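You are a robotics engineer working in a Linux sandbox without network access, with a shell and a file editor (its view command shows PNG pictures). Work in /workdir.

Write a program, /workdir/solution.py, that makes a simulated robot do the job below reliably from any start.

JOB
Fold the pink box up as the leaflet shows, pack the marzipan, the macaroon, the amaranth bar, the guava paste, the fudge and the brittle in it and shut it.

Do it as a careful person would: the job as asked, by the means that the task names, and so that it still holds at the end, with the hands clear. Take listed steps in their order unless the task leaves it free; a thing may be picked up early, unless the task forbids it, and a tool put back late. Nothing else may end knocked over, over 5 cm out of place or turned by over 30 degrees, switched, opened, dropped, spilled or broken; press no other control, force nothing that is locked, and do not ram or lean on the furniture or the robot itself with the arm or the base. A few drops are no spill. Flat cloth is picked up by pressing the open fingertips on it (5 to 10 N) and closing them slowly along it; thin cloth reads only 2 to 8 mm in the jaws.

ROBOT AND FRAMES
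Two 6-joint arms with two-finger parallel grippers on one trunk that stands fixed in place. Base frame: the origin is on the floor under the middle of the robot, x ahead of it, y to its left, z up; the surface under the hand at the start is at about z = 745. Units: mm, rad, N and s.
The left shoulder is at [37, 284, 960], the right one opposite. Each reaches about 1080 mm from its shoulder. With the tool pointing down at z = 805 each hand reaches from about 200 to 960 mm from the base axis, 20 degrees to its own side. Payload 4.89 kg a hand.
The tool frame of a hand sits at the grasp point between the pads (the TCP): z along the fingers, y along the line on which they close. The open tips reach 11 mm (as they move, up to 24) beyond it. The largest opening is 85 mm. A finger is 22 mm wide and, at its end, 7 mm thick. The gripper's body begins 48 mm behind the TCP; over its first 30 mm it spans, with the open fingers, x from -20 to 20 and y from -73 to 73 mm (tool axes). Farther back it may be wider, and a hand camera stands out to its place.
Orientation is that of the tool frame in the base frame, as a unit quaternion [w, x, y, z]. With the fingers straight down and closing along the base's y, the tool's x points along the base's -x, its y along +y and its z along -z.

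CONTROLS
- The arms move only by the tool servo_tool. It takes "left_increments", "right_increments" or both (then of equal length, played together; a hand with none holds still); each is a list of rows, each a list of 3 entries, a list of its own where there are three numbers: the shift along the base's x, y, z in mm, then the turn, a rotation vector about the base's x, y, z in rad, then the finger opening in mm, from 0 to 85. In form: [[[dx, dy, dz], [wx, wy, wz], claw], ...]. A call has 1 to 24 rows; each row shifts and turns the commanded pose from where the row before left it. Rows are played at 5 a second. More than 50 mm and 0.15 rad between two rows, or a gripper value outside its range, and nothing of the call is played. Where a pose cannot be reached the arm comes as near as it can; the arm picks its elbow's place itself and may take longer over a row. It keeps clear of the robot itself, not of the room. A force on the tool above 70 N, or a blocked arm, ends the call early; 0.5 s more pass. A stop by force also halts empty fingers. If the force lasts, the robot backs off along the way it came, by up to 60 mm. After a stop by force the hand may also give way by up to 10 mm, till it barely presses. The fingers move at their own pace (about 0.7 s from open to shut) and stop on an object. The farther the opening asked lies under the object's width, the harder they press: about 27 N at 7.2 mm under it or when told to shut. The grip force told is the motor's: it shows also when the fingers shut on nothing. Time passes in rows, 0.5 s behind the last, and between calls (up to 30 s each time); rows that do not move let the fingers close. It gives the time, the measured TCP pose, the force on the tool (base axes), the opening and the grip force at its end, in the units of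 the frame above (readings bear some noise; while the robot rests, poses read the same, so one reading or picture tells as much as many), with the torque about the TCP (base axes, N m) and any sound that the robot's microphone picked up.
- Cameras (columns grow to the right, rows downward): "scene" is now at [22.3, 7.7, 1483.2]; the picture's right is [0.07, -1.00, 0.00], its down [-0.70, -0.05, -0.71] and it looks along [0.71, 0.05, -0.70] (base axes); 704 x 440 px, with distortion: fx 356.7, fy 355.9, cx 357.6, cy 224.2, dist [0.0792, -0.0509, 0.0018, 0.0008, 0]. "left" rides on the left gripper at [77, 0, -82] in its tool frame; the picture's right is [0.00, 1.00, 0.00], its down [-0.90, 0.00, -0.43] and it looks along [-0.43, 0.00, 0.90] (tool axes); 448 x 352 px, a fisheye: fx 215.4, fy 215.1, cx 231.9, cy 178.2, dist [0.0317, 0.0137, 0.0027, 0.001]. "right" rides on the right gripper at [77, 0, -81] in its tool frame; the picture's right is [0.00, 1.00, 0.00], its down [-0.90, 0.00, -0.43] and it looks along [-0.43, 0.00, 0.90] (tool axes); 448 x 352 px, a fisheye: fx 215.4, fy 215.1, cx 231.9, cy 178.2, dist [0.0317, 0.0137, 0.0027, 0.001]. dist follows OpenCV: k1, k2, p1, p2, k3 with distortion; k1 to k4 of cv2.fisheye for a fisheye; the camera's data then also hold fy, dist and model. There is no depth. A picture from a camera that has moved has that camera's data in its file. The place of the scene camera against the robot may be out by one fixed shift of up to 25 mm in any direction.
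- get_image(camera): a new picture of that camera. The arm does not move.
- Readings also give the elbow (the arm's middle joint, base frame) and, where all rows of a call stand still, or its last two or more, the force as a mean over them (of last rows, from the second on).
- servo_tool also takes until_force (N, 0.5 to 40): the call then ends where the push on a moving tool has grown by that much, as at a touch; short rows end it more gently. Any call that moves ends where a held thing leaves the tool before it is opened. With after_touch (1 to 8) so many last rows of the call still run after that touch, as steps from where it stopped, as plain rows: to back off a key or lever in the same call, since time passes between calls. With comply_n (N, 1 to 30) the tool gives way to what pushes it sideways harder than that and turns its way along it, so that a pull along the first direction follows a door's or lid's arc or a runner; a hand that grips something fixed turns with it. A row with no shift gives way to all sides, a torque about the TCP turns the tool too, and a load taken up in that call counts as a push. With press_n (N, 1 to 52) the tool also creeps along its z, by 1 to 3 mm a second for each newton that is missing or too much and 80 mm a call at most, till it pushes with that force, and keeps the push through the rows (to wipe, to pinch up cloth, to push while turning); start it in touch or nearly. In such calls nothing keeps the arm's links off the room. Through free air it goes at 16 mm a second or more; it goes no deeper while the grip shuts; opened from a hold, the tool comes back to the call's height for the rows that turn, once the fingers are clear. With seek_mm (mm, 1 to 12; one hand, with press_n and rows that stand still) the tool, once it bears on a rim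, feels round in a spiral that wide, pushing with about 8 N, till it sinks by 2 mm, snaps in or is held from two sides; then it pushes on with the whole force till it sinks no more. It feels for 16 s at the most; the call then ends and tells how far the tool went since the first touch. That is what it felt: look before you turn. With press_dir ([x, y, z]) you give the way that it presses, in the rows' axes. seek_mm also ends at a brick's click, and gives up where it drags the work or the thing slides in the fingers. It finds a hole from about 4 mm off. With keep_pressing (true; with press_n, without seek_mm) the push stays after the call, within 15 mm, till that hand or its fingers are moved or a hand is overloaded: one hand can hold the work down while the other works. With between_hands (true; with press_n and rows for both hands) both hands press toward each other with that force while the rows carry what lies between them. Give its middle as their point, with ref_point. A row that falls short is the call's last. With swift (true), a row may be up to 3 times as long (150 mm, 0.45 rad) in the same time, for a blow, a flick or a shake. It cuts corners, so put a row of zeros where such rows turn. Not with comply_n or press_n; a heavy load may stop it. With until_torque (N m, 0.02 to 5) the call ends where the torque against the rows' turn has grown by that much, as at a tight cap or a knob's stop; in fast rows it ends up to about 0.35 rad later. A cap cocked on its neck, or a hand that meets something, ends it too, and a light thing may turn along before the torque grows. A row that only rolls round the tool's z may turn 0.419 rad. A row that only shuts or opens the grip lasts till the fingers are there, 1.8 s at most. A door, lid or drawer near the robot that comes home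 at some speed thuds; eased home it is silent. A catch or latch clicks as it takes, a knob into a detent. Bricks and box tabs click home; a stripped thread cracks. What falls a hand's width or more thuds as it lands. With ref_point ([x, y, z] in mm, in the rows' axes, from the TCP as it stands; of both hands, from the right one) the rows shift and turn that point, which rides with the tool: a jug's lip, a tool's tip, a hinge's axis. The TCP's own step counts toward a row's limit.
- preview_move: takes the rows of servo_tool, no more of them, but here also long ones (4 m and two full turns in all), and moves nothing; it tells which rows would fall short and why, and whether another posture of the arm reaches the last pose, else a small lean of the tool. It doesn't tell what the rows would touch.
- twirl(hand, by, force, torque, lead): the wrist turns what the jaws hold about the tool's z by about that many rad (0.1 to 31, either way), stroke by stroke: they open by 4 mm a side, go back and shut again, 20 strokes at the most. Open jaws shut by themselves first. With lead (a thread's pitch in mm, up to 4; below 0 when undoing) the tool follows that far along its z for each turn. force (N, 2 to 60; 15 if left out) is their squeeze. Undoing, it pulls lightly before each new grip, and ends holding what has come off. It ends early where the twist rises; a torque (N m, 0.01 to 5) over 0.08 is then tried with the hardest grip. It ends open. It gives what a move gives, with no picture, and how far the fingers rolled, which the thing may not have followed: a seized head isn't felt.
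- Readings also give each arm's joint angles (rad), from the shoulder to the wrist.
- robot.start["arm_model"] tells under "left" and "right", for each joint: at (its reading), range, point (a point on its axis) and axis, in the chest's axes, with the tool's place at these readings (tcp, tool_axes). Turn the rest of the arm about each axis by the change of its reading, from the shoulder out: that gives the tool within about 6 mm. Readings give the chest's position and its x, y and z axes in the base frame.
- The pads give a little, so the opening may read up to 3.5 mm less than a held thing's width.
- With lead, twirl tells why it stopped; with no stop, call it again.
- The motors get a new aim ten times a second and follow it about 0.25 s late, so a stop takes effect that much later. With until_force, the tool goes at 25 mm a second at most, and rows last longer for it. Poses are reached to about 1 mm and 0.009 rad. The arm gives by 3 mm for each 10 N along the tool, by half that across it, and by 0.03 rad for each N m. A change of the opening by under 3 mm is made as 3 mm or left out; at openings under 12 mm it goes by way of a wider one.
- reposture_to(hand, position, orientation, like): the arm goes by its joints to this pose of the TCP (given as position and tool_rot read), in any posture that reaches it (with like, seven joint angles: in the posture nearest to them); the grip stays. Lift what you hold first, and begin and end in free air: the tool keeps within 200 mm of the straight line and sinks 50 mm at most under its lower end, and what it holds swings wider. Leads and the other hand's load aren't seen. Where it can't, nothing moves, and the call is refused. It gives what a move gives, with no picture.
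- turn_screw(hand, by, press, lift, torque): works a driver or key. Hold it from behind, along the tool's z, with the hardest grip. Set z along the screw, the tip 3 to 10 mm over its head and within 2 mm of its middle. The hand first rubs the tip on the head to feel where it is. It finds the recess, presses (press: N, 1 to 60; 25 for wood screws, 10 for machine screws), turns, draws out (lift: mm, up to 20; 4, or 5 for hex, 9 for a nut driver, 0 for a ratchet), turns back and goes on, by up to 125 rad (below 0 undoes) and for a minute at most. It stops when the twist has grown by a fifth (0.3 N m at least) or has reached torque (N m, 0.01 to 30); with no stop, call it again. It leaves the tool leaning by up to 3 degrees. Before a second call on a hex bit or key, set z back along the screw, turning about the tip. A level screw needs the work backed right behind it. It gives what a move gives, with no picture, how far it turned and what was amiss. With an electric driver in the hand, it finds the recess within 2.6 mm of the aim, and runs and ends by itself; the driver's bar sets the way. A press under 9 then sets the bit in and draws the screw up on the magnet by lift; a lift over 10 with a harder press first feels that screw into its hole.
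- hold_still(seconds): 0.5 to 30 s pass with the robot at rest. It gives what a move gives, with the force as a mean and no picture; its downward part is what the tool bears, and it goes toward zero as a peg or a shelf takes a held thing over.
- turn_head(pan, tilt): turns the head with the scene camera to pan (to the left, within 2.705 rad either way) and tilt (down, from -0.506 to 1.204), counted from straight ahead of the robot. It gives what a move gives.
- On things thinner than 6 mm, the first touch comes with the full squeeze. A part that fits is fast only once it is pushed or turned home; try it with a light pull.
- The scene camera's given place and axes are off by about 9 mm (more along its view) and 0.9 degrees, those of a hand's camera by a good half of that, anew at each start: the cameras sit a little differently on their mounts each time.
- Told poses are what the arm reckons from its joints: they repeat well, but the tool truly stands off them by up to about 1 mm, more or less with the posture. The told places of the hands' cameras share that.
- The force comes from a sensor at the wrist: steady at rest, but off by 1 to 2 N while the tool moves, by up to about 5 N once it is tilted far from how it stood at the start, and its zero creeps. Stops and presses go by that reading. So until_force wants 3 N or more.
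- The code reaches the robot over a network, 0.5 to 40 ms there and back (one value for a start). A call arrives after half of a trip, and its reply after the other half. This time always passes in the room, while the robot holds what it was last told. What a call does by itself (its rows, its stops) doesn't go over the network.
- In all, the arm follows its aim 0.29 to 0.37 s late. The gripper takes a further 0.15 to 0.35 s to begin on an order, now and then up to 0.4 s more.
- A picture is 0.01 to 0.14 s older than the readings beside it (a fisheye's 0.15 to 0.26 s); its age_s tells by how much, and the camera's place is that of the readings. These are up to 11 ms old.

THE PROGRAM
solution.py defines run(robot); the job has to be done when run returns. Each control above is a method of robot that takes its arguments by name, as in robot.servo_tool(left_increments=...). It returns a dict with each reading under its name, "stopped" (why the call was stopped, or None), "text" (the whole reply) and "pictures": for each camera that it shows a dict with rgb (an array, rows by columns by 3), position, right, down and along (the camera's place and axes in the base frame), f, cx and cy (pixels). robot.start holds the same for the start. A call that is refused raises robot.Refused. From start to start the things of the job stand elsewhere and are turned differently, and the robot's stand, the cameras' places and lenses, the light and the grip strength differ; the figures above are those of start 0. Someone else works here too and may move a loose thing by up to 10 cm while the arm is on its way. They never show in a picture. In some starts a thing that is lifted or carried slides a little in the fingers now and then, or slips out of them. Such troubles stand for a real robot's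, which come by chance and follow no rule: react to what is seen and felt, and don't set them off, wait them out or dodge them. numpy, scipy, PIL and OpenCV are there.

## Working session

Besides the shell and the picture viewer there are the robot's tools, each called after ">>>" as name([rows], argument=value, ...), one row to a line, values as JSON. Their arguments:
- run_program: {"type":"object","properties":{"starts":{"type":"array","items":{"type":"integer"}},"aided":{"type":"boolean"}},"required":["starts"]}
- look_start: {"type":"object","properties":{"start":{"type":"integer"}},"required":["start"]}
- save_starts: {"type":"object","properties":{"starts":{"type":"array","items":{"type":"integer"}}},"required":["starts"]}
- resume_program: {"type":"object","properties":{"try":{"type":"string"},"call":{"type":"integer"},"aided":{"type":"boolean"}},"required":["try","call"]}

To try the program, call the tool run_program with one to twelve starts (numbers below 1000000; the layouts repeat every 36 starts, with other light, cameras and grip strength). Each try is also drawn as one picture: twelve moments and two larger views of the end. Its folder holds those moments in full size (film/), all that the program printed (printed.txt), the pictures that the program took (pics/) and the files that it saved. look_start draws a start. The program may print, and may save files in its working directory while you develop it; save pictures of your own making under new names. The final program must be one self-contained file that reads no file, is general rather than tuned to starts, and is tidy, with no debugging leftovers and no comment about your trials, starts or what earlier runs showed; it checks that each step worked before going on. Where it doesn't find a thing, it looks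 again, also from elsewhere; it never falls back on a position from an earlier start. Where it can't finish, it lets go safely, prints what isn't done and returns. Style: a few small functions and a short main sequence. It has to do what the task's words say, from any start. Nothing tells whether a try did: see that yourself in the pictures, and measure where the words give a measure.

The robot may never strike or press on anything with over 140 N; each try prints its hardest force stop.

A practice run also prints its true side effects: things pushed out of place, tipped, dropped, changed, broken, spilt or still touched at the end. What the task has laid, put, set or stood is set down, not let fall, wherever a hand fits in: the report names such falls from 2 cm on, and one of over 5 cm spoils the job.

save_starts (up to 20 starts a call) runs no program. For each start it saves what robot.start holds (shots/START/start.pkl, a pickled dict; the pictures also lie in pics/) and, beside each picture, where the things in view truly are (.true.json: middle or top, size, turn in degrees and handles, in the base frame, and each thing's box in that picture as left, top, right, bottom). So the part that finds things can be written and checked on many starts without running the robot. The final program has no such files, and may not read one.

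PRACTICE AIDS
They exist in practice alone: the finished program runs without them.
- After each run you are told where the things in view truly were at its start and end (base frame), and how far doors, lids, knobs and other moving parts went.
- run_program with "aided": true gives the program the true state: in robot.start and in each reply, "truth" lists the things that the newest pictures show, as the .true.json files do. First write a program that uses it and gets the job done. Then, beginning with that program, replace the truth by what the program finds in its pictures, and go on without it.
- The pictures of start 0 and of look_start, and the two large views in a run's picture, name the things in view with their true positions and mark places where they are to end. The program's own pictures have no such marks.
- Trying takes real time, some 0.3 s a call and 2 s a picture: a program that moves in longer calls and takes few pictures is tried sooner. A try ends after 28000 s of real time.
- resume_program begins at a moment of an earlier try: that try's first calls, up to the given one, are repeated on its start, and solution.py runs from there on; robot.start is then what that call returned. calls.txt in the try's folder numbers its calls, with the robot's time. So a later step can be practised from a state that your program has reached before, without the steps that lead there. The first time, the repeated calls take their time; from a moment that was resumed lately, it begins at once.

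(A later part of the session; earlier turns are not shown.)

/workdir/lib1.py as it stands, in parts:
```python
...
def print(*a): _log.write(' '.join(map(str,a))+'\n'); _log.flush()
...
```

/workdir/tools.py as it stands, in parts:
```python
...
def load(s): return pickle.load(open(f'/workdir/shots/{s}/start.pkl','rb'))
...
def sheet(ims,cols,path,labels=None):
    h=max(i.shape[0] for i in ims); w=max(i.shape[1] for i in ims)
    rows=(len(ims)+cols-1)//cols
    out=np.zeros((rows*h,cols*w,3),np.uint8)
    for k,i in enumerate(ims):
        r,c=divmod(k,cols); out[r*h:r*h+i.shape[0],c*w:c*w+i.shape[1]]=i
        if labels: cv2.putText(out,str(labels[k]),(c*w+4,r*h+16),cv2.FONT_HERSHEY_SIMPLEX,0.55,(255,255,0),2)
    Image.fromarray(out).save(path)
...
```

```bash
cd /workdir && cat > dp.py <<'E'
import pickle, cv2, numpy as np
def recs(path):
    f=open(path,'rb'); o=[]
    while True:
        try: r=pickle.load(f)
        except EOFError: break
        for c,p in r['pics'].items(): p['rgb']=cv2.imdecode(p['rgb'],1)[...,::-1].copy()
        o.append(r)
    return o
E
python3 -c "
from dp import *; from tools import *
R=recs('runs/022_start5/data.pkl')
print([r['tag'] for r in R][-8:])
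r=[r for r in R if r['tag']=='pressed'][0]
for k,t in r['truth'].items():
    if 'box' in k: print({a:b for a,b in t.items() if a not in('box','handles')})
ims=[]
for tag in ('shut 160','pressed','shut'):
    r=[r for r in R if r['tag']==tag][0]
    ims+=[r['pics']['left']['rgb'],r['pics']['right']['rgb'],r['pics']['scene']['rgb'][44:396,100:548]]
sheet(ims,3,'t.png')
" | cut -c1-330; sed -n '300,323p' runs/022_start5/calls.txt | tr '\n' ';'
```

```text
['over brittle', 'lifted brittle', 'above brittle', 'packed brittle', 'shut 160', 'pressed', 'shut', 'later']
{'name': 'pink box', 'centre': [694.0, 211.0, 746.0], 'size': [183.0, 193.0, 3.0], 'yaw': 19.0, 'tilt': 0, 'foot_top_z': [745.0, 748.0], 't': None}
{'name': 'pink box inside', 'top': [694.0, 213.0, 748.0], 'size': [156.0, 156.0], 'yaw': 19.0, 't': None}
{'name': 'pink box left back ear', 'centre': [603.0, 280.0, 772.0], 'moves': 'turns', 'axis': [0.01, 0.0, -1.0], 'pivot': [577.0, 269.0, 772.0], 'now': 85.4, 'shut_open': [90.0, 0.0], 't': 444.0}
{'name': 'pink box left side', 'centre': [607.0, 182.0, 772.0], 'moves': 'turns', 'axis': [-0.32, 0.95, 0.0], 'pivot': [608.0, 182.0, 746.0], 'now': 89.4, 'shut_open': [90.0, 0.0], 't': None}
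{'name': 'pink box back wall', 'centre': [663.0, 302.0, 772.0], 'moves': 'turns', 'axis': [0.95, 0.32, 0.0], 'pivot': [663.0, 303.0, 746.0], 'now': 90.5, 'shut_open': [90.0, 0.0], 't': None}
{'name': 'pink box left lid wing', 'centre': [612.0, 185.0, 775.0], 'moves': 'turns', 'axis': [0.32, -0.95, -0.02], 'pivot': [610.0, 187.0, 794.0], 'now': 93.2, 'shut_open': [90.0, 0.0], 't': None}
{'name': 'pink box left front ear', 'centre': [665.0, 103.0, 772.0], 'moves': 'turns', 'axis': [-0.01, 0.0, 1.0], 'pivot': [638.0, 93.0, 772.0], 'now': 89.6, 'shut_open': [90.0, 0.0], 't': None}
{'name': 'pink box lid', 'centre': [693.0, 216.0, 794.0], 'moves': 'turns', 'axis': [0.95, 0.32, 0.0], 'pivot': [663.0, 302.0, 796.0], 'now': 90.9, 'shut_open': [90.0, 0.0], 't': None}
{'name': 'pink box front wall', 'centre': [726.0, 120.0, 772.0], 'moves': 'turns', 'axis': [-0.95, -0.32, 0.0], 'pivot': [725.0, 120.0, 746.0], 'now': 89.4, 'shut_open': [90.0, 0.0], 't': None}
{'name': 'pink box right back ear', 'centre': [724.0, 320.0, 772.0], 'moves': 'turns', 'axis': [0.01, 0.0, 1.0], 'pivot': [750.0, 328.0, 772.0], 'now': 86.7, 'shut_open': [90.0, 0.0], 't': None}
{'name': 'pink box right side', 'centre': [781.0, 241.0, 772.0], 'moves': 'turns', 'axis': [0.32, -0.95, 0.0], 'pivot': [781.0, 241.0, 746.0], 'now': 89.3, 'shut_open': [90.0, 0.0], 't': None}
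{'name': 'pink box right front ear', 'centre': [732.0, 195.0, 772.0], 'moves': 'turns', 'axis': [-0.02, 0.01, -1.0], 'pivot': [759.0, 185.0, 772.0], 'now': 89.6, 'shut_open': [90.0, 0.0], 't': 188.6}
{'name': 'pink box wall top', 'centre': [724.0, 123.0, 796.0], 'moves': 'turns', 'axis': [-0.95, -0.32, 0.0], 'pivot': [726.0, 119.0, 796.0], 'now': 91.2, 'shut_open': [90.0, 0.0], 't': None}
{'name': 'pink box inner wall', 'centre': [723.0, 126.0, 772.0], 'moves': 'turns', 'axis': [-0.95, -0.32, 0.0], 'pivot': [723.0, 126.0, 796.0], 'now': 88.0, 'shut_open': [90.0, 0.0], 't': None}
{'name': 'pink box right lid wing', 'centre': [774.0, 240.0, 775.0], 'moves': 'turns', 'axis': [-0.32, 0.95, 0.02], 'pivot': [775.0, 244.0, 794.0], 'now': 95.1, 'shut_open': [90.0, 0.0], 't': None}
{'name': 'pink box lid flap', 'centre': [721.0, 133.0, 772.0], 'moves': 'turns', 'axis': [0.95, 0.32, 0.0], 'pivot': [722.0, 129.0, 792.0], 'now': 101.3, 'shut_open': [90.0, 0.0], 't': None}
{'name': 'box leaflet', 'centre': [1102.0, 322.0, 878.0], 'size': [420.0, 193.0, 265.0], 'yaw': -87.0, 'tilt': 0, 'foot_top_z': [745.0, 1010.0], 't': None}
300 442.1 s get_image;301 444.0 s servo_tool;302 450.2 s servo_tool;303 450.2 s get_image;304 450.3 s get_image;305 450.3 s get_image;306 451.9 s servo_tool;307 453.5 s servo_tool;308 454.9 s servo_tool;309 456.2 s servo_tool;310 457.3 s servo_tool;311 457.3 s get_image;312 457.4 s get_image;313 457.4 s get_image;314 461.0 s hold_still;315 464.9 s servo_tool;316 466.3 s servo_tool;317 466.4 s get_image;318 466.4 s get_image;319 466.4 s get_image;320 487.0 s hold_still;321 487.0 s get_image;322 487.1 s get_image;323 487.1 s get_image;
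```

View /workdir/t.png

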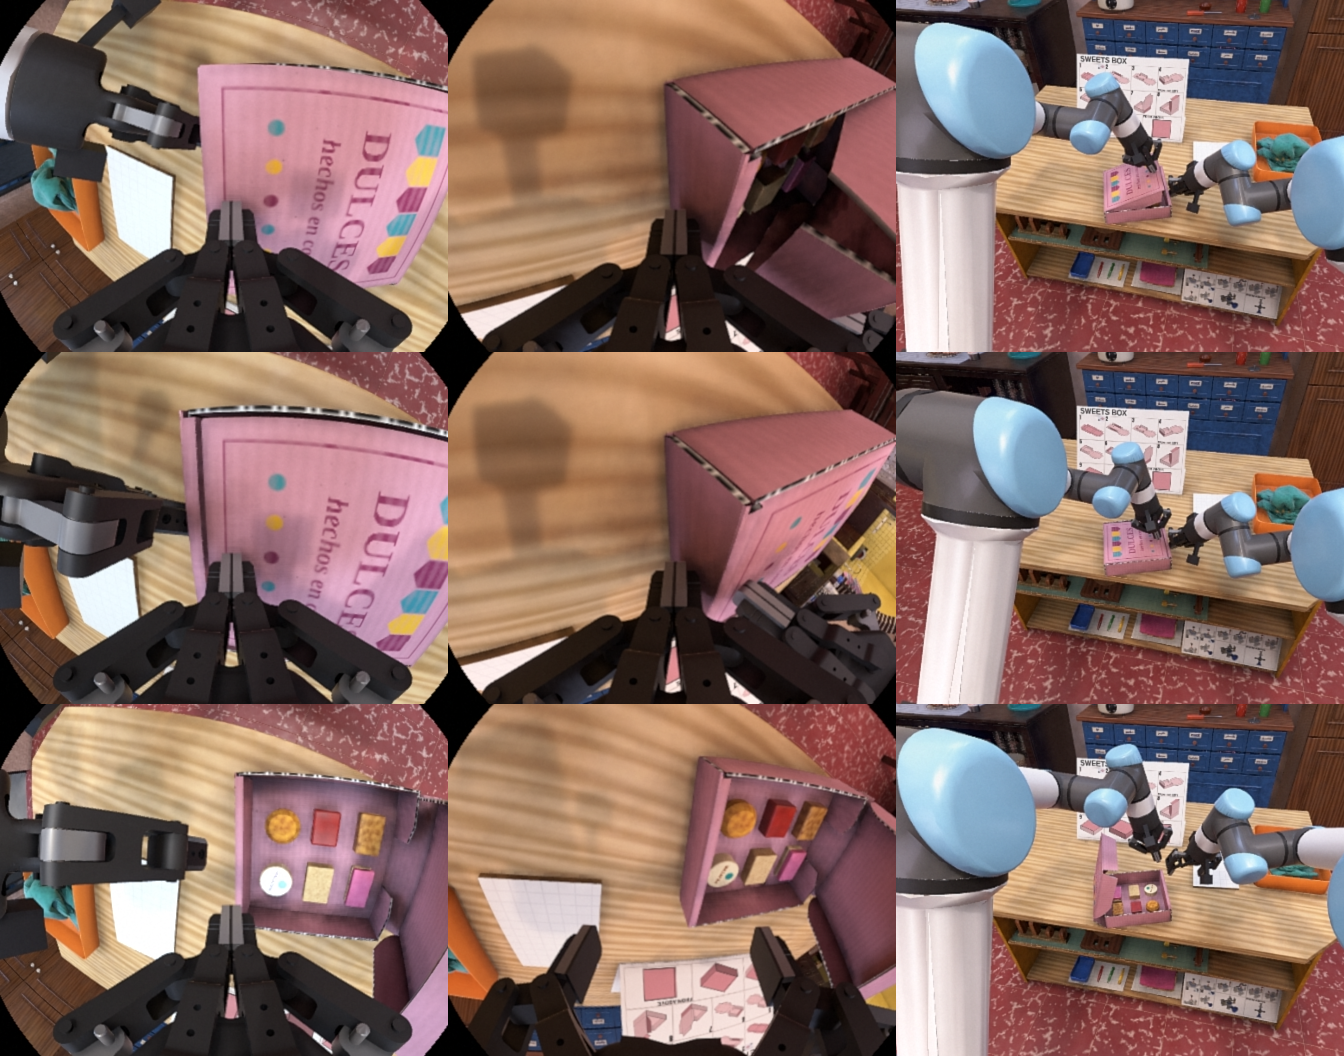

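```bash
cd /workdir && grep -v NOTE runs/022_start28/log.txt | grep -E "squeezed|twisted|shut|pressed|later|LOOK back|lid up" | cut -c1-200; echo; grep -v NOTE runs/022_start5/log.txt | sed -n '/LOOK front raised/,/LOOK open/p' | cut -c1-190; grep -n "" runs/022_start5/calls.txt | sed -n '135,207p' | cut -d: -f2 | sed 's/servo_tool/s/; s/get_image/i/; s/hold_still/h/' | tr '\n' ';'
```

```text
[84.5] LOOK back ears |l [-1 69 140] F[0 0 0] g85 |r [2 -45 9] F[-3 -1 34] g0 box 770 252 y-3 lbe=84 ls=78 rbe=86 rs=78 
[207.0] lid up |l [-100 97 104] F[-4 4 2] g0 box 751 170 y25 bw=90 fw=89 iw=88 lbe=90 lfe=90 llw=3 ls=89 rs=89 wt=91 
[214.8] LOOK back |l [-172 213 140] F[-1 1 1] g0 |r [11 -21 6] F[2 2 31] g0 box 750 170 y25 fw=89 iw=88 lbe=84 lfe=90 ls=89 rbe=86 rs=89 wt=91 
[227.1] twisted |l [-91 71 199] F[-33 9 6] g3 box 750 170 y25 bw=34 fw=89 iw=88 lbe=84 lfe=90 ls=89 rbe=86 rs=89 wt=91 
[228.6] LOOK twisted |l [-92 71 199] F[-32 8 7] g7 |r [11 -21 6] F[2 9 33] g0 box 750 170 y25 bw=34 fw=89 iw=88 lbe=84 lfe=90 ls=89 rbe=86 rs=89 wt=91 
[241.8] squeezed |l [-78 158 232] F[-2 -1 2] g9 box 750 169 y25 bw=34 fw=89 iw=88 lbe=84 lfe=90 ls=89 rbe=86 rs=89 wt=91 
[251.6] LOOK squeezed |l [-132 297 270] F[-2 2 1] g80 |r [11 -20 6] F[-2 3 32] g0 box 750 169 y25 fw=89 iw=88 lbe=84 lfe=90 ls=89 rbe=86 rs=89 wt=91 
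[263.1] twisted |l [83 265 104] F[2 2 1] g3 box 750 169 y25 fw=89 iw=88 lfe=90 ls=89 rlw=99 rs=89 wt=91 
[267.0] LOOK twisted |l [125 334 175] F[0 1 -2] g40 |r [11 -20 6] F[-3 2 33] g0 box 750 169 y25 bw=30 fw=89 iw=88 lbe=84 lfe=90 ls=89 rbe=86 rs=89 wt=91 
[278.6] squeezed |l [68 90 195] F[7 -1 -2] g11 box 750 169 y25 fw=89 iw=88 lfe=90 ls=89 lid=6 rlw=162 rs=89 wt=91 
[287.1] LOOK squeezed |l [136 294 269] F[-1 1 -2] g80 |r [10 -20 6] F[-2 3 32] g0 box 750 169 y26 bw=34 fw=89 iw=88 lbe=84 lfe=90 ls=89 rbe=86 rs=89 wt=91 
[296.3] twisted |l [0 303 97] F[-2 -3 0] g3 box 750 169 y25 fw=89 iw=88 lfe=90 ls=89 lf=110 rlw=92 rs=89 wt=91 
[298.8] LOOK twisted |l [-5 253 240] F[-1 0 0] g40 |r [11 -20 6] F[-1 3 32] g0 box 750 169 y25 fw=89 iw=88 lbe=84 lfe=90 ls=89 lf=55 rbe=86 rs=89 wt=91 
[309.6] squeezed |l [-1 91 205] F[-1 1 3] g7 box 750 169 y25 fw=89 iw=88 lfe=90 ls=89 lid=9 lf=172 rlw=92 rs=89 wt=91 
[319.4] LOOK squeezed |l [-1 344 244] F[-1 2 -1] g80 |r [11 -20 6] F[-1 2 32] g0 box 750 169 y25 fw=89 iw=88 lfe=90 ls=89 lf=102 rbe=86 rs=89 wt=91 
[443.3] shut 160 |l [-1 -56 112] F[0 1 1] g0 |r [-22 -105 27] F[-1 1 -1] g0 box 749 169 y25 fw=89 iw=88 lfe=90 lid=69 lf=101 rlw=92 wt=91 
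[445.0] shut 166 |l [-1 -61 95] F[-1 1 1] g0 |r [-22 -105 27] F[-1 1 -1] g0 box 749 169 y25 fw=89 iw=88 lfe=90 ls=89 lid=75 lf=101 rlw=92 rs=89 wt=91 
[446.6] shut 172 |l [-1 -65 78] F[1 1 2] g0 |r [-22 -105 27] F[-1 1 -1] g0 box 749 169 y25 fw=89 iw=88 lfe=90 llw=-2 ls=89 lid=81 lf=101 rlw=92 rs=89 wt=91 
[448.0] shut 177 |l [-1 -67 64] F[0 0 3] g0 |r [-22 -105 27] F[-1 1 -2] g0 box 749 169 y25 fw=89 iw=88 lfe=90 llw=-10 ls=89 lid=86 lf=101 rlw=92 rs=89 wt=91 
[449.3] shut 180 |l [-1 -67 57] F[0 2 4] g0 |r [-22 -105 27] F[-1 1 -2] g0 box 749 169 y25 fw=89 iw=88 lfe=90 llw=-15 ls=89 lid=88 lf=101 rlw=92 rs=89 wt=91 
[451.0] pressed |l [-2 -67 54] F[1 1 3] g0 |r [-22 -105 28] F[-1 1 -1] g0 box 749 169 y25 fw=89 iw=88 lfe=90 llw=-17 ls=89 lid=89 lf=101 rlw=92 rs=89 wt=91 
[459.7] LOOK shut |l [-1 -69 165] F[0 1 0] g0 |r [-33 -142 132] F[-1 1 0] g85 box 749 169 y25 fw=89 iw=88 ls=89 lid=53 lf=101 rlw=92 rs=89 wt=91 
[480.3] LOOK later |l [0 -69 165] F[0 1 0] g0 |r [-33 -142 132] F[0 1 -1] g85 box 749 169 y25 fw=89 iw=88 ls=89 lid=53 lf=101 rlw=92 rs=89 wt=91 

[133.8] LOOK front raised |l [-92 35 16] F[-2 -2 18] g3 |r [6 -179 127] F[1 0 0] g60 box 705 305 y-21 fw=40 lbe=85 lfe=86 ls=90 rfe=84 
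[138.1] rolled |r [7 -59 58] F[1 -3 5] g0 box 705 305 y-21 fw=91 iw=13 lbe=85 lfe=104 ls=90 rfe=106 rs=86 wt=73 
[140.3] pushed |r [7 -58 25] F[0 1 4] g0 box 705 305 y-21 fw=90 iw=42 lbe=85 lfe=90 ls=90 rfe=90 rs=90 wt=97 
[146.2] LOOK front rolled |l [-92 35 16] F[-2 -1 18] g3 |r [7 -146 133] F[0 0 0] g85 box 705 305 y-21 fw=50 iw=20 lbe=85 lfe=87 ls=90 rfe=84 wt=54 
[149.7] wall up |r [7 -84 66] F[-1 -2 -2] g71 box 706 306 y-20 fw=84 iw=20 lbe=85 lfe=89 ls=90 rfe=93 wt=49 
   STOPPED stopped in row 14 (right hand): the held thing left the tool; the commanded pose is now th
[154.3] fold 148 |r [7 -83 21] F[1 0 3] g29 box 706 306 y-20 fw=88 iw=49 lbe=85 lfe=90 ls=90 rfe=90 wt=97 
[156.8] gap 14 |r [6 -90 26] F[-3 5 -5] g17 box 706 304 y-21 z751 t3 fw=89 iw=85 lbe=85 lfe=90 ls=92 rfe=90 wt=81 
[158.5] gap 10.5 |r [6 -92 26] F[-3 6 -4] g14 box 706 304 y-21 z751 t3 fw=89 iw=98 lbe=85 lfe=90 ls=92 rfe=90 wt=74 
[160.5] clamped |r [7 -94 26] F[-3 1 -3] g10 box 706 304 y-21 z750 t2 fw=90 iw=110 lbe=85 lfe=90 ls=92 rfe=90 wt=70 
[162.2] slid |r [8 -94 22] F[0 1 4] g10 box 706 304 y-21 fw=90 iw=110 lbe=85 lfe=90 ls=90 rfe=90 wt=70 
[163.7] slid |r [8 -93 22] F[-1 -2 13] g10 box 706 304 y-21 fw=90 iw=110 lbe=85 lfe=90 ls=90 rfe=90 wt=70 
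[165.2] slid |r [8 -93 21] F[-3 -6 23] g10 box 706 304 y-21 fw=90 iw=108 lbe=85 lfe=90 ls=90 rfe=90 wt=72 
[167.7] opened |r [8 -94 28] F[0 0 0] g19 box 706 304 y-21 fw=90 iw=104 lbe=85 lfe=90 ls=90 rfe=90 wt=75 
[169.7] clamped |r [7 -94 27] F[-1 2 0] g10 box 706 304 y-21 fw=90 iw=104 lbe=85 lfe=90 ls=90 rfe=90 wt=76 
[171.4] slid |r [7 -93 27] F[-4 -4 12] g10 box 706 304 y-21 fw=90 iw=104 lbe=85 lfe=90 ls=90 rfe=90 wt=76 
[172.9] slid |r [7 -93 27] F[-3 -5 23] g10 box 706 304 y-21 fw=90 iw=104 lbe=85 lfe=90 ls=90 rfe=90 wt=76 
[174.4] slid |r [7 -93 27] F[-4 -8 33] g10 box 706 304 y-21 fw=90 iw=103 lbe=85 lfe=90 ls=90 rfe=90 wt=77 
[177.1] opened |r [8 -93 28] F[0 0 0] g19 box 706 304 y-21 fw=90 iw=101 lbe=85 lfe=90 ls=90 rfe=90 wt=78 
[179.1] clamped |r [8 -94 28] F[0 0 2] g10 box 706 305 y-21 fw=90 iw=102 lbe=85 lfe=90 ls=90 rfe=90 wt=78 
[180.8] slid |r [8 -93 28] F[0 -3 16] g10 box 706 305 y-21 fw=90 iw=102 lbe=85 lfe=90 ls=90 rfe=90 wt=78 
[182.3] slid |r [8 -93 28] F[-1 -5 26] g10 box 706 305 y-21 fw=90 iw=102 lbe=85 lfe=90 ls=90 rfe=90 wt=78 
[183.8] slid |r [8 -93 28] F[-2 -8 35] g10 box 706 305 y-21 fw=90 iw=100 lbe=85 lfe=90 ls=90 rfe=90 wt=80 
[186.3] opened |r [8 -93 27] F[0 0 0] g19 box 706 305 y-21 fw=90 iw=99 lbe=85 lfe=90 ls=90 rfe=90 wt=80 
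[188.6] LOOK front locked |l [-92 34 15] F[1 0 16] g3 |r [7 -75 132] F[0 0 0] g85 box 706 305 y-21 fw=90 iw=99 lbe=85 lfe=90 ls=90 rs=89 wt=80 
goal [691.         210.49975694  20.        ]
[202.2] carried |r [8 -93 21] F[0 0 0] g10 box 692 211 y20 fw=90 iw=100 lfe=90 ls=90 rs=89 wt=80 
[204.5] LOOK turned |l [31 296 170] F[0 -1 0] g85 |r [7 -92 111] F[0 0 0] g30 box 692 210 y20 fw=90 iw=99 ls=90 rs=89 wt=80 
[208.9] hold |r [12 -20 6] F[-4 2 32] g0 box 692 210 y20 fw=90 iw=89 lbe=85 ls=90 rbe=86 rs=89 wt=90 
[208.9] LOOK held |l [30 296 170] F[0 -1 1] g85 |r [12 -20 6] F[-4 2 32] g0 box 692 210 y20 fw=90 iw=89 lbe=85 lfe=90 ls=90 rbe=86 rs=89 wt=90 
[216.0] lid up |l [-101 96 103] F[0 3 0] g0 box 696 211 y19 bw=90 fw=89 iw=88 lbe=90 lfe=90 llw=4 ls=90 rs=89 wt=91 
[222.9] LOOK back |l [-174 213 141] F[0 0 0] g0 |r [10 -20 6] F[1 2 31] g0 box 696 211 y19 bw=34 iw=88 lbe=86 lfe=90 ls=90 rbe=87 rs=89 wt=91 
[230.9] pinch |l [-113 259 111] F[-4 -1 4] g3 box 695 211 y19 iw=88 lfe=90 ls=90 rbe=87 rs=89 wt=91 
[237.4] twisted |l [-84 243 131] F[0 -3 2] g3 box 695 211 y19 iw=88 lfe=90 llw=99 ls=90 lid=6 rbe=87 rs=89 wt=91 
[241.3] LOOK twisted |l [-127 299 214] F[-1 -1 2] g40 |r [11 -20 6] F[1 2 32] g0 box 695 211 y19 bw=36 fw=89 iw=88 lbe=86 lfe=90 ls=90 rbe=87 rs=89 wt=91 
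[249.0] caught |l [-101 83 196] F[0 0 1] g85 box 695 211 y19 bw=87 fw=89 iw=88 lfe=90 llw=52 ls=90 lid=6 rs=89 wt=91 
[253.1] squeezed |l [-67 89 196] F[-4 0 0] g9 box 695 211 y19 bw=87 fw=89 iw=88 lfe=90 llw=167 ls=90 lid=6 rs=89 wt=91 
[263.0] LOOK squeezed |l [-132 297 270] F[-2 -2 4] g80 |r [11 -20 6] F[0 2 31] g0 box 695 211 y19 bw=35 iw=88 lbe=86 lfe=90 ls=90 rbe=87 rs=89 wt=91 
[268.7] pinch |l [112 242 130] F[0 -3 3] g3 box 695 210 y19 iw=88 lfe=90 ls=90 rbe=87 rs=89 wt=91 
[275.3] twisted |l [82 225 149] F[1 -2 2] g3 box 695 211 y19 iw=88 lfe=90 ls=90 lid=8 rbe=87 rlw=100 rs=89 wt=91 
[279.1] LOOK twisted |l [126 271 237] F[-1 -1 2] g40 |r [11 -19 6] F[0 2 31] g0 box 695 210 y19 bw=36 fw=89 iw=88 lbe=86 lfe=90 ls=90 rbe=87 rs=89 wt=91 
[286.9] caught |l [99 82 196] F[0 0 2] g85 box 695 210 y19 fw=89 iw=88 lfe=90 ls=90 lid=6 rlw=52 rs=89 wt=91 
[291.0] squeezed |l [66 89 197] F[3 0 4] g8 box 694 210 y19 fw=89 iw=88 lfe=90 ls=90 lid=8 rlw=169 rs=89 wt=91 
[299.1] LOOK squeezed |l [131 295 270] F[-2 -2 4] g80 |r [12 -19 6] F[0 3 31] g0 box 694 210 y19 fw=89 iw=88 lbe=86 lfe=90 ls=90 rbe=87 rs=89 wt=91 
[303.8] pinch |l [-1 277 174] F[1 -3 3] g3 box 694 210 y19 fw=89 iw=88 lfe=90 ls=90 rs=89 wt=91 
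[307.5] twisted |l [-1 298 109] F[1 6 2] g3 box 694 210 y19 fw=89 iw=88 lfe=90 ls=90 lf=110 rs=89 wt=91 
[309.9] LOOK twisted |l [-2 238 248] F[0 0 -1] g40 |r [11 -19 6] F[0 2 31] g0 box 694 210 y19 fw=89 iw=88 lbe=86 lfe=90 ls=90 lf=56 rbe=87 rs=89 wt=91 
[316.5] caught |l [-2 72 242] F[-2 -2 4] g85 box 694 210 y19 bw=87 fw=89 iw=88 lfe=90 ls=90 lid=6 lf=56 rs=89 wt=91 
[321.2] squeezed |l [-2 89 205] F[-1 1 2] g7 box 695 210 y19 fw=89 iw=88 lfe=90 llw=93 ls=90 lid=8 lf=172 rs=89 wt=91 
[331.0] LOOK squeezed |l [-3 342 245] F[-2 -2 4] g80 |r [11 -19 6] F[-2 2 31] g0 box 695 210 y19 fw=89 iw=88 lfe=90 ls=90 lf=102 rbe=87 rs=89 wt=91 
   ASTRAY right [ 0.4  0.2 -8.3]
[334.5] LOOK open |l [-2 342 244] F[-2 -2 4] g80 |r [9 -19 117] F[0 1 0] g0 box 695 210 y19 fw=89 iw=88 lfe=90 ls=90 lf=102 rbe=87 rs=89 wt=91 
135 204.6 s i;136 204.6 s i;137 204.7 s i;138 206.6 s s;139 207.7 s s;140 208.9 s s;141 209.0 s i;142 209.0 s i;143 209.1 s i;144 214.6 s s;145 216.0 s s;146 219.6 s h;147 222.9 s s;148 222.9 s i;149 222.9 s i;150 223.0 s i;151 228.2 s s;152 230.9 s s;153 236.4 s s;154 237.4 s s;155 241.3 s s;156 241.3 s i;157 241.4 s i;158 241.4 s i;159 247.0 s s;160 249.0 s s;161 253.1 s s;162 254.7 s h;163 261.1 s s;164 263.0 s s;165 263.1 s i;166 263.1 s i;167 263.1 s i;168 266.1 s s;169 268.7 s s;170 274.2 s s;171 275.3 s s;172 279.1 s s;173 279.2 s i;174 279.2 s i;175 279.3 s i;176 284.8 s s;177 286.9 s s;178 291.0 s s;179 292.5 s h;180 298.0 s s;181 299.1 s s;182 299.1 s i;183 299.1 s i;184 299.2 s i;185 301.9 s s;186 303.8 s s;187 307.5 s s;188 309.9 s s;189 310.0 s i;190 310.0 s i;191 310.1 s i;192 315.6 s s;193 316.5 s s;194 321.2 s s;195 325.7 s h;196 331.0 s s;197 331.0 s i;198 331.1 s i;199 331.1 s i;200 332.4 s s;201 333.5 s h;202 334.5 s h;203 334.5 s i;204 334.6 s i;205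 334.6 s i;206 336.7 s s;207 336.8 s i;
```

```bash
cd /workdir && for s in 0 2 5 16 20 21 28 29; do grep -E "LOOK survey|^goal|touch|dragged" runs/022_start$s/log.txt | head -4 | cut -c1-130 | sed 's/LOOK survey.*box/survey box/'; done; for s in 2 28; do grep -E "rolled|pushed|fold 148" runs/022_start$s/log.txt | cut -c1-170; done
```

```text
[2.0] survey box 745 204 y-7 
goal [681.         211.90198396 -15.        ]
[7.9] touch |l [770 403 2] F[-1 0 6] g0 |r [724 35 3] F[-2 0 5] g0 box 745 204 y-7 
[11.0] dragged |l [734 406 2] F[3 2 8] g0 |r [639 48 3] F[4 0 8] g0 box 701 209 y-12 
[1.9] survey box 844 224 y16 
goal [779.         229.03764444 -15.        ]
[7.7] touch |l [789 416 3] F[-2 -1 7] g0 |r [891 60 4] F[-2 -1 7] g0 box 844 224 y16 
[10.8] dragged |l [830 423 3] F[-4 2 10] g0 |r [737 65 4] F[2 -1 8] g0 box 818 223 y0 
[1.9] survey box 730 310 y-28 
goal [683.         298.28671711 -15.        ]
[8.1] touch |l [824 487 3] F[-2 0 6] g0 |r [651 159 3] F[-1 -1 6] g0 box 730 310 y-28 
[10.9] dragged |l [737 492 2] F[4 0 9] g0 |r [640 136 3] F[1 3 9] g0 box 699 304 y-21 
[1.8] survey box 792 310 y-30 
goal [684.         302.78162523 -15.        ]
[7.8] touch |l [892 483 2] F[-2 0 6] g0 |r [707 163 3] F[-1 -1 5] g0 box 792 310 y-30 
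[10.6] dragged |l [738 496 2] F[4 0 10] g0 |r [641 139 3] F[3 1 8] g0 box 723 306 y-24 
[1.5] survey box 846 344 y-17 
goal [684.         341.59816949 -15.        ]
[7.5] touch |l [905 535 2] F[-2 -1 4] g0 |r [797 182 4] F[-2 0 6] g0 box 846 344 y-17 
[11.9] dragged |l [739 535 2] F[6 1 8] g0 |r [641 178 4] F[0 -2 10] g0 box 749 353 y-17 
[1.6] survey box 859 337 y1 
goal [724.         318.30078547 -15.        ]
[7.7] touch |l [854 538 3] F[-1 0 5] g0 |r [862 168 5] F[-1 0 9] g0 box 859 337 y1 
[12.2] dragged |l [776 511 3] F[0 -2 9] g0 |r [682 154 4] F[2 1 8] g0 box 787 325 y-5 
[1.7] survey box 791 246 y11 
goal [738.         257.94473229 -15.        ]
[7.6] touch |l [753 443 3] F[-2 0 6] g0 |r [824 80 4] F[-2 0 7] g0 box 791 246 y11 
[10.7] dragged |l [789 452 3] F[-4 2 11] g0 |r [696 94 4] F[5 1 8] g0 box 767 251 y-2 
[1.9] survey box 861 243 y6 
goal [730.        195.0924023 -15.       ]
[7.7] touch |l [840 442 2] F[-1 0 5] g0 |r [879 74 4] F[-2 0 7] g0 box 861 243 y6 
[12.2] dragged |l [783 388 2] F[0 -2 8] g0 |r [687 31 2] F[1 0 5] g0 box 797 213 y-3 
[136.3] rolled |r [8 -59 55] F[-2 -1 1] g0 box 828 225 y1 lbe=84 lfe=84 ls=90 rs=79 wt=27 
[138.5] pushed |r [8 -59 21] F[-1 0 2] g0 box 828 225 y1 lbe=84 lfe=84 ls=90 rs=79 wt=27 
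[144.3] LOOK front rolled |l [-92 35 16] F[-3 3 19] g3 |r [8 -145 132] F[0 0 0] g85 box 828 225 y1 lbe=84 lfe=84 ls=90 wt=27 
[151.1] fold 148 |r [9 -84 18] F[-1 0 1] g30 box 828 225 y1 lbe=84 lfe=84 ls=90 wt=27 
[139.6] rolled |r [7 -58 58] F[1 -2 4] g0 box 773 253 y-2 fw=91 iw=13 lbe=84 lfe=102 ls=90 rfe=106 rs=86 wt=75 
[141.9] pushed |r [7 -56 25] F[1 2 4] g0 box 773 253 y-2 fw=90 iw=40 lbe=84 lfe=90 ls=90 rfe=91 rs=90 wt=97 
[147.9] LOOK front rolled |l [-92 34 15] F[-3 1 18] g3 |r [7 -146 133] F[-1 0 -1] g85 box 773 253 y-3 fw=50 iw=19 lbe=84 lfe=87 ls=90 rfe=82 wt=54 
[155.9] fold 148 |r [7 -82 21] F[-2 2 3] g30 box 774 254 y-2 fw=90 iw=49 lbe=84 lfe=90 ls=90 rfe=90 wt=97 
```

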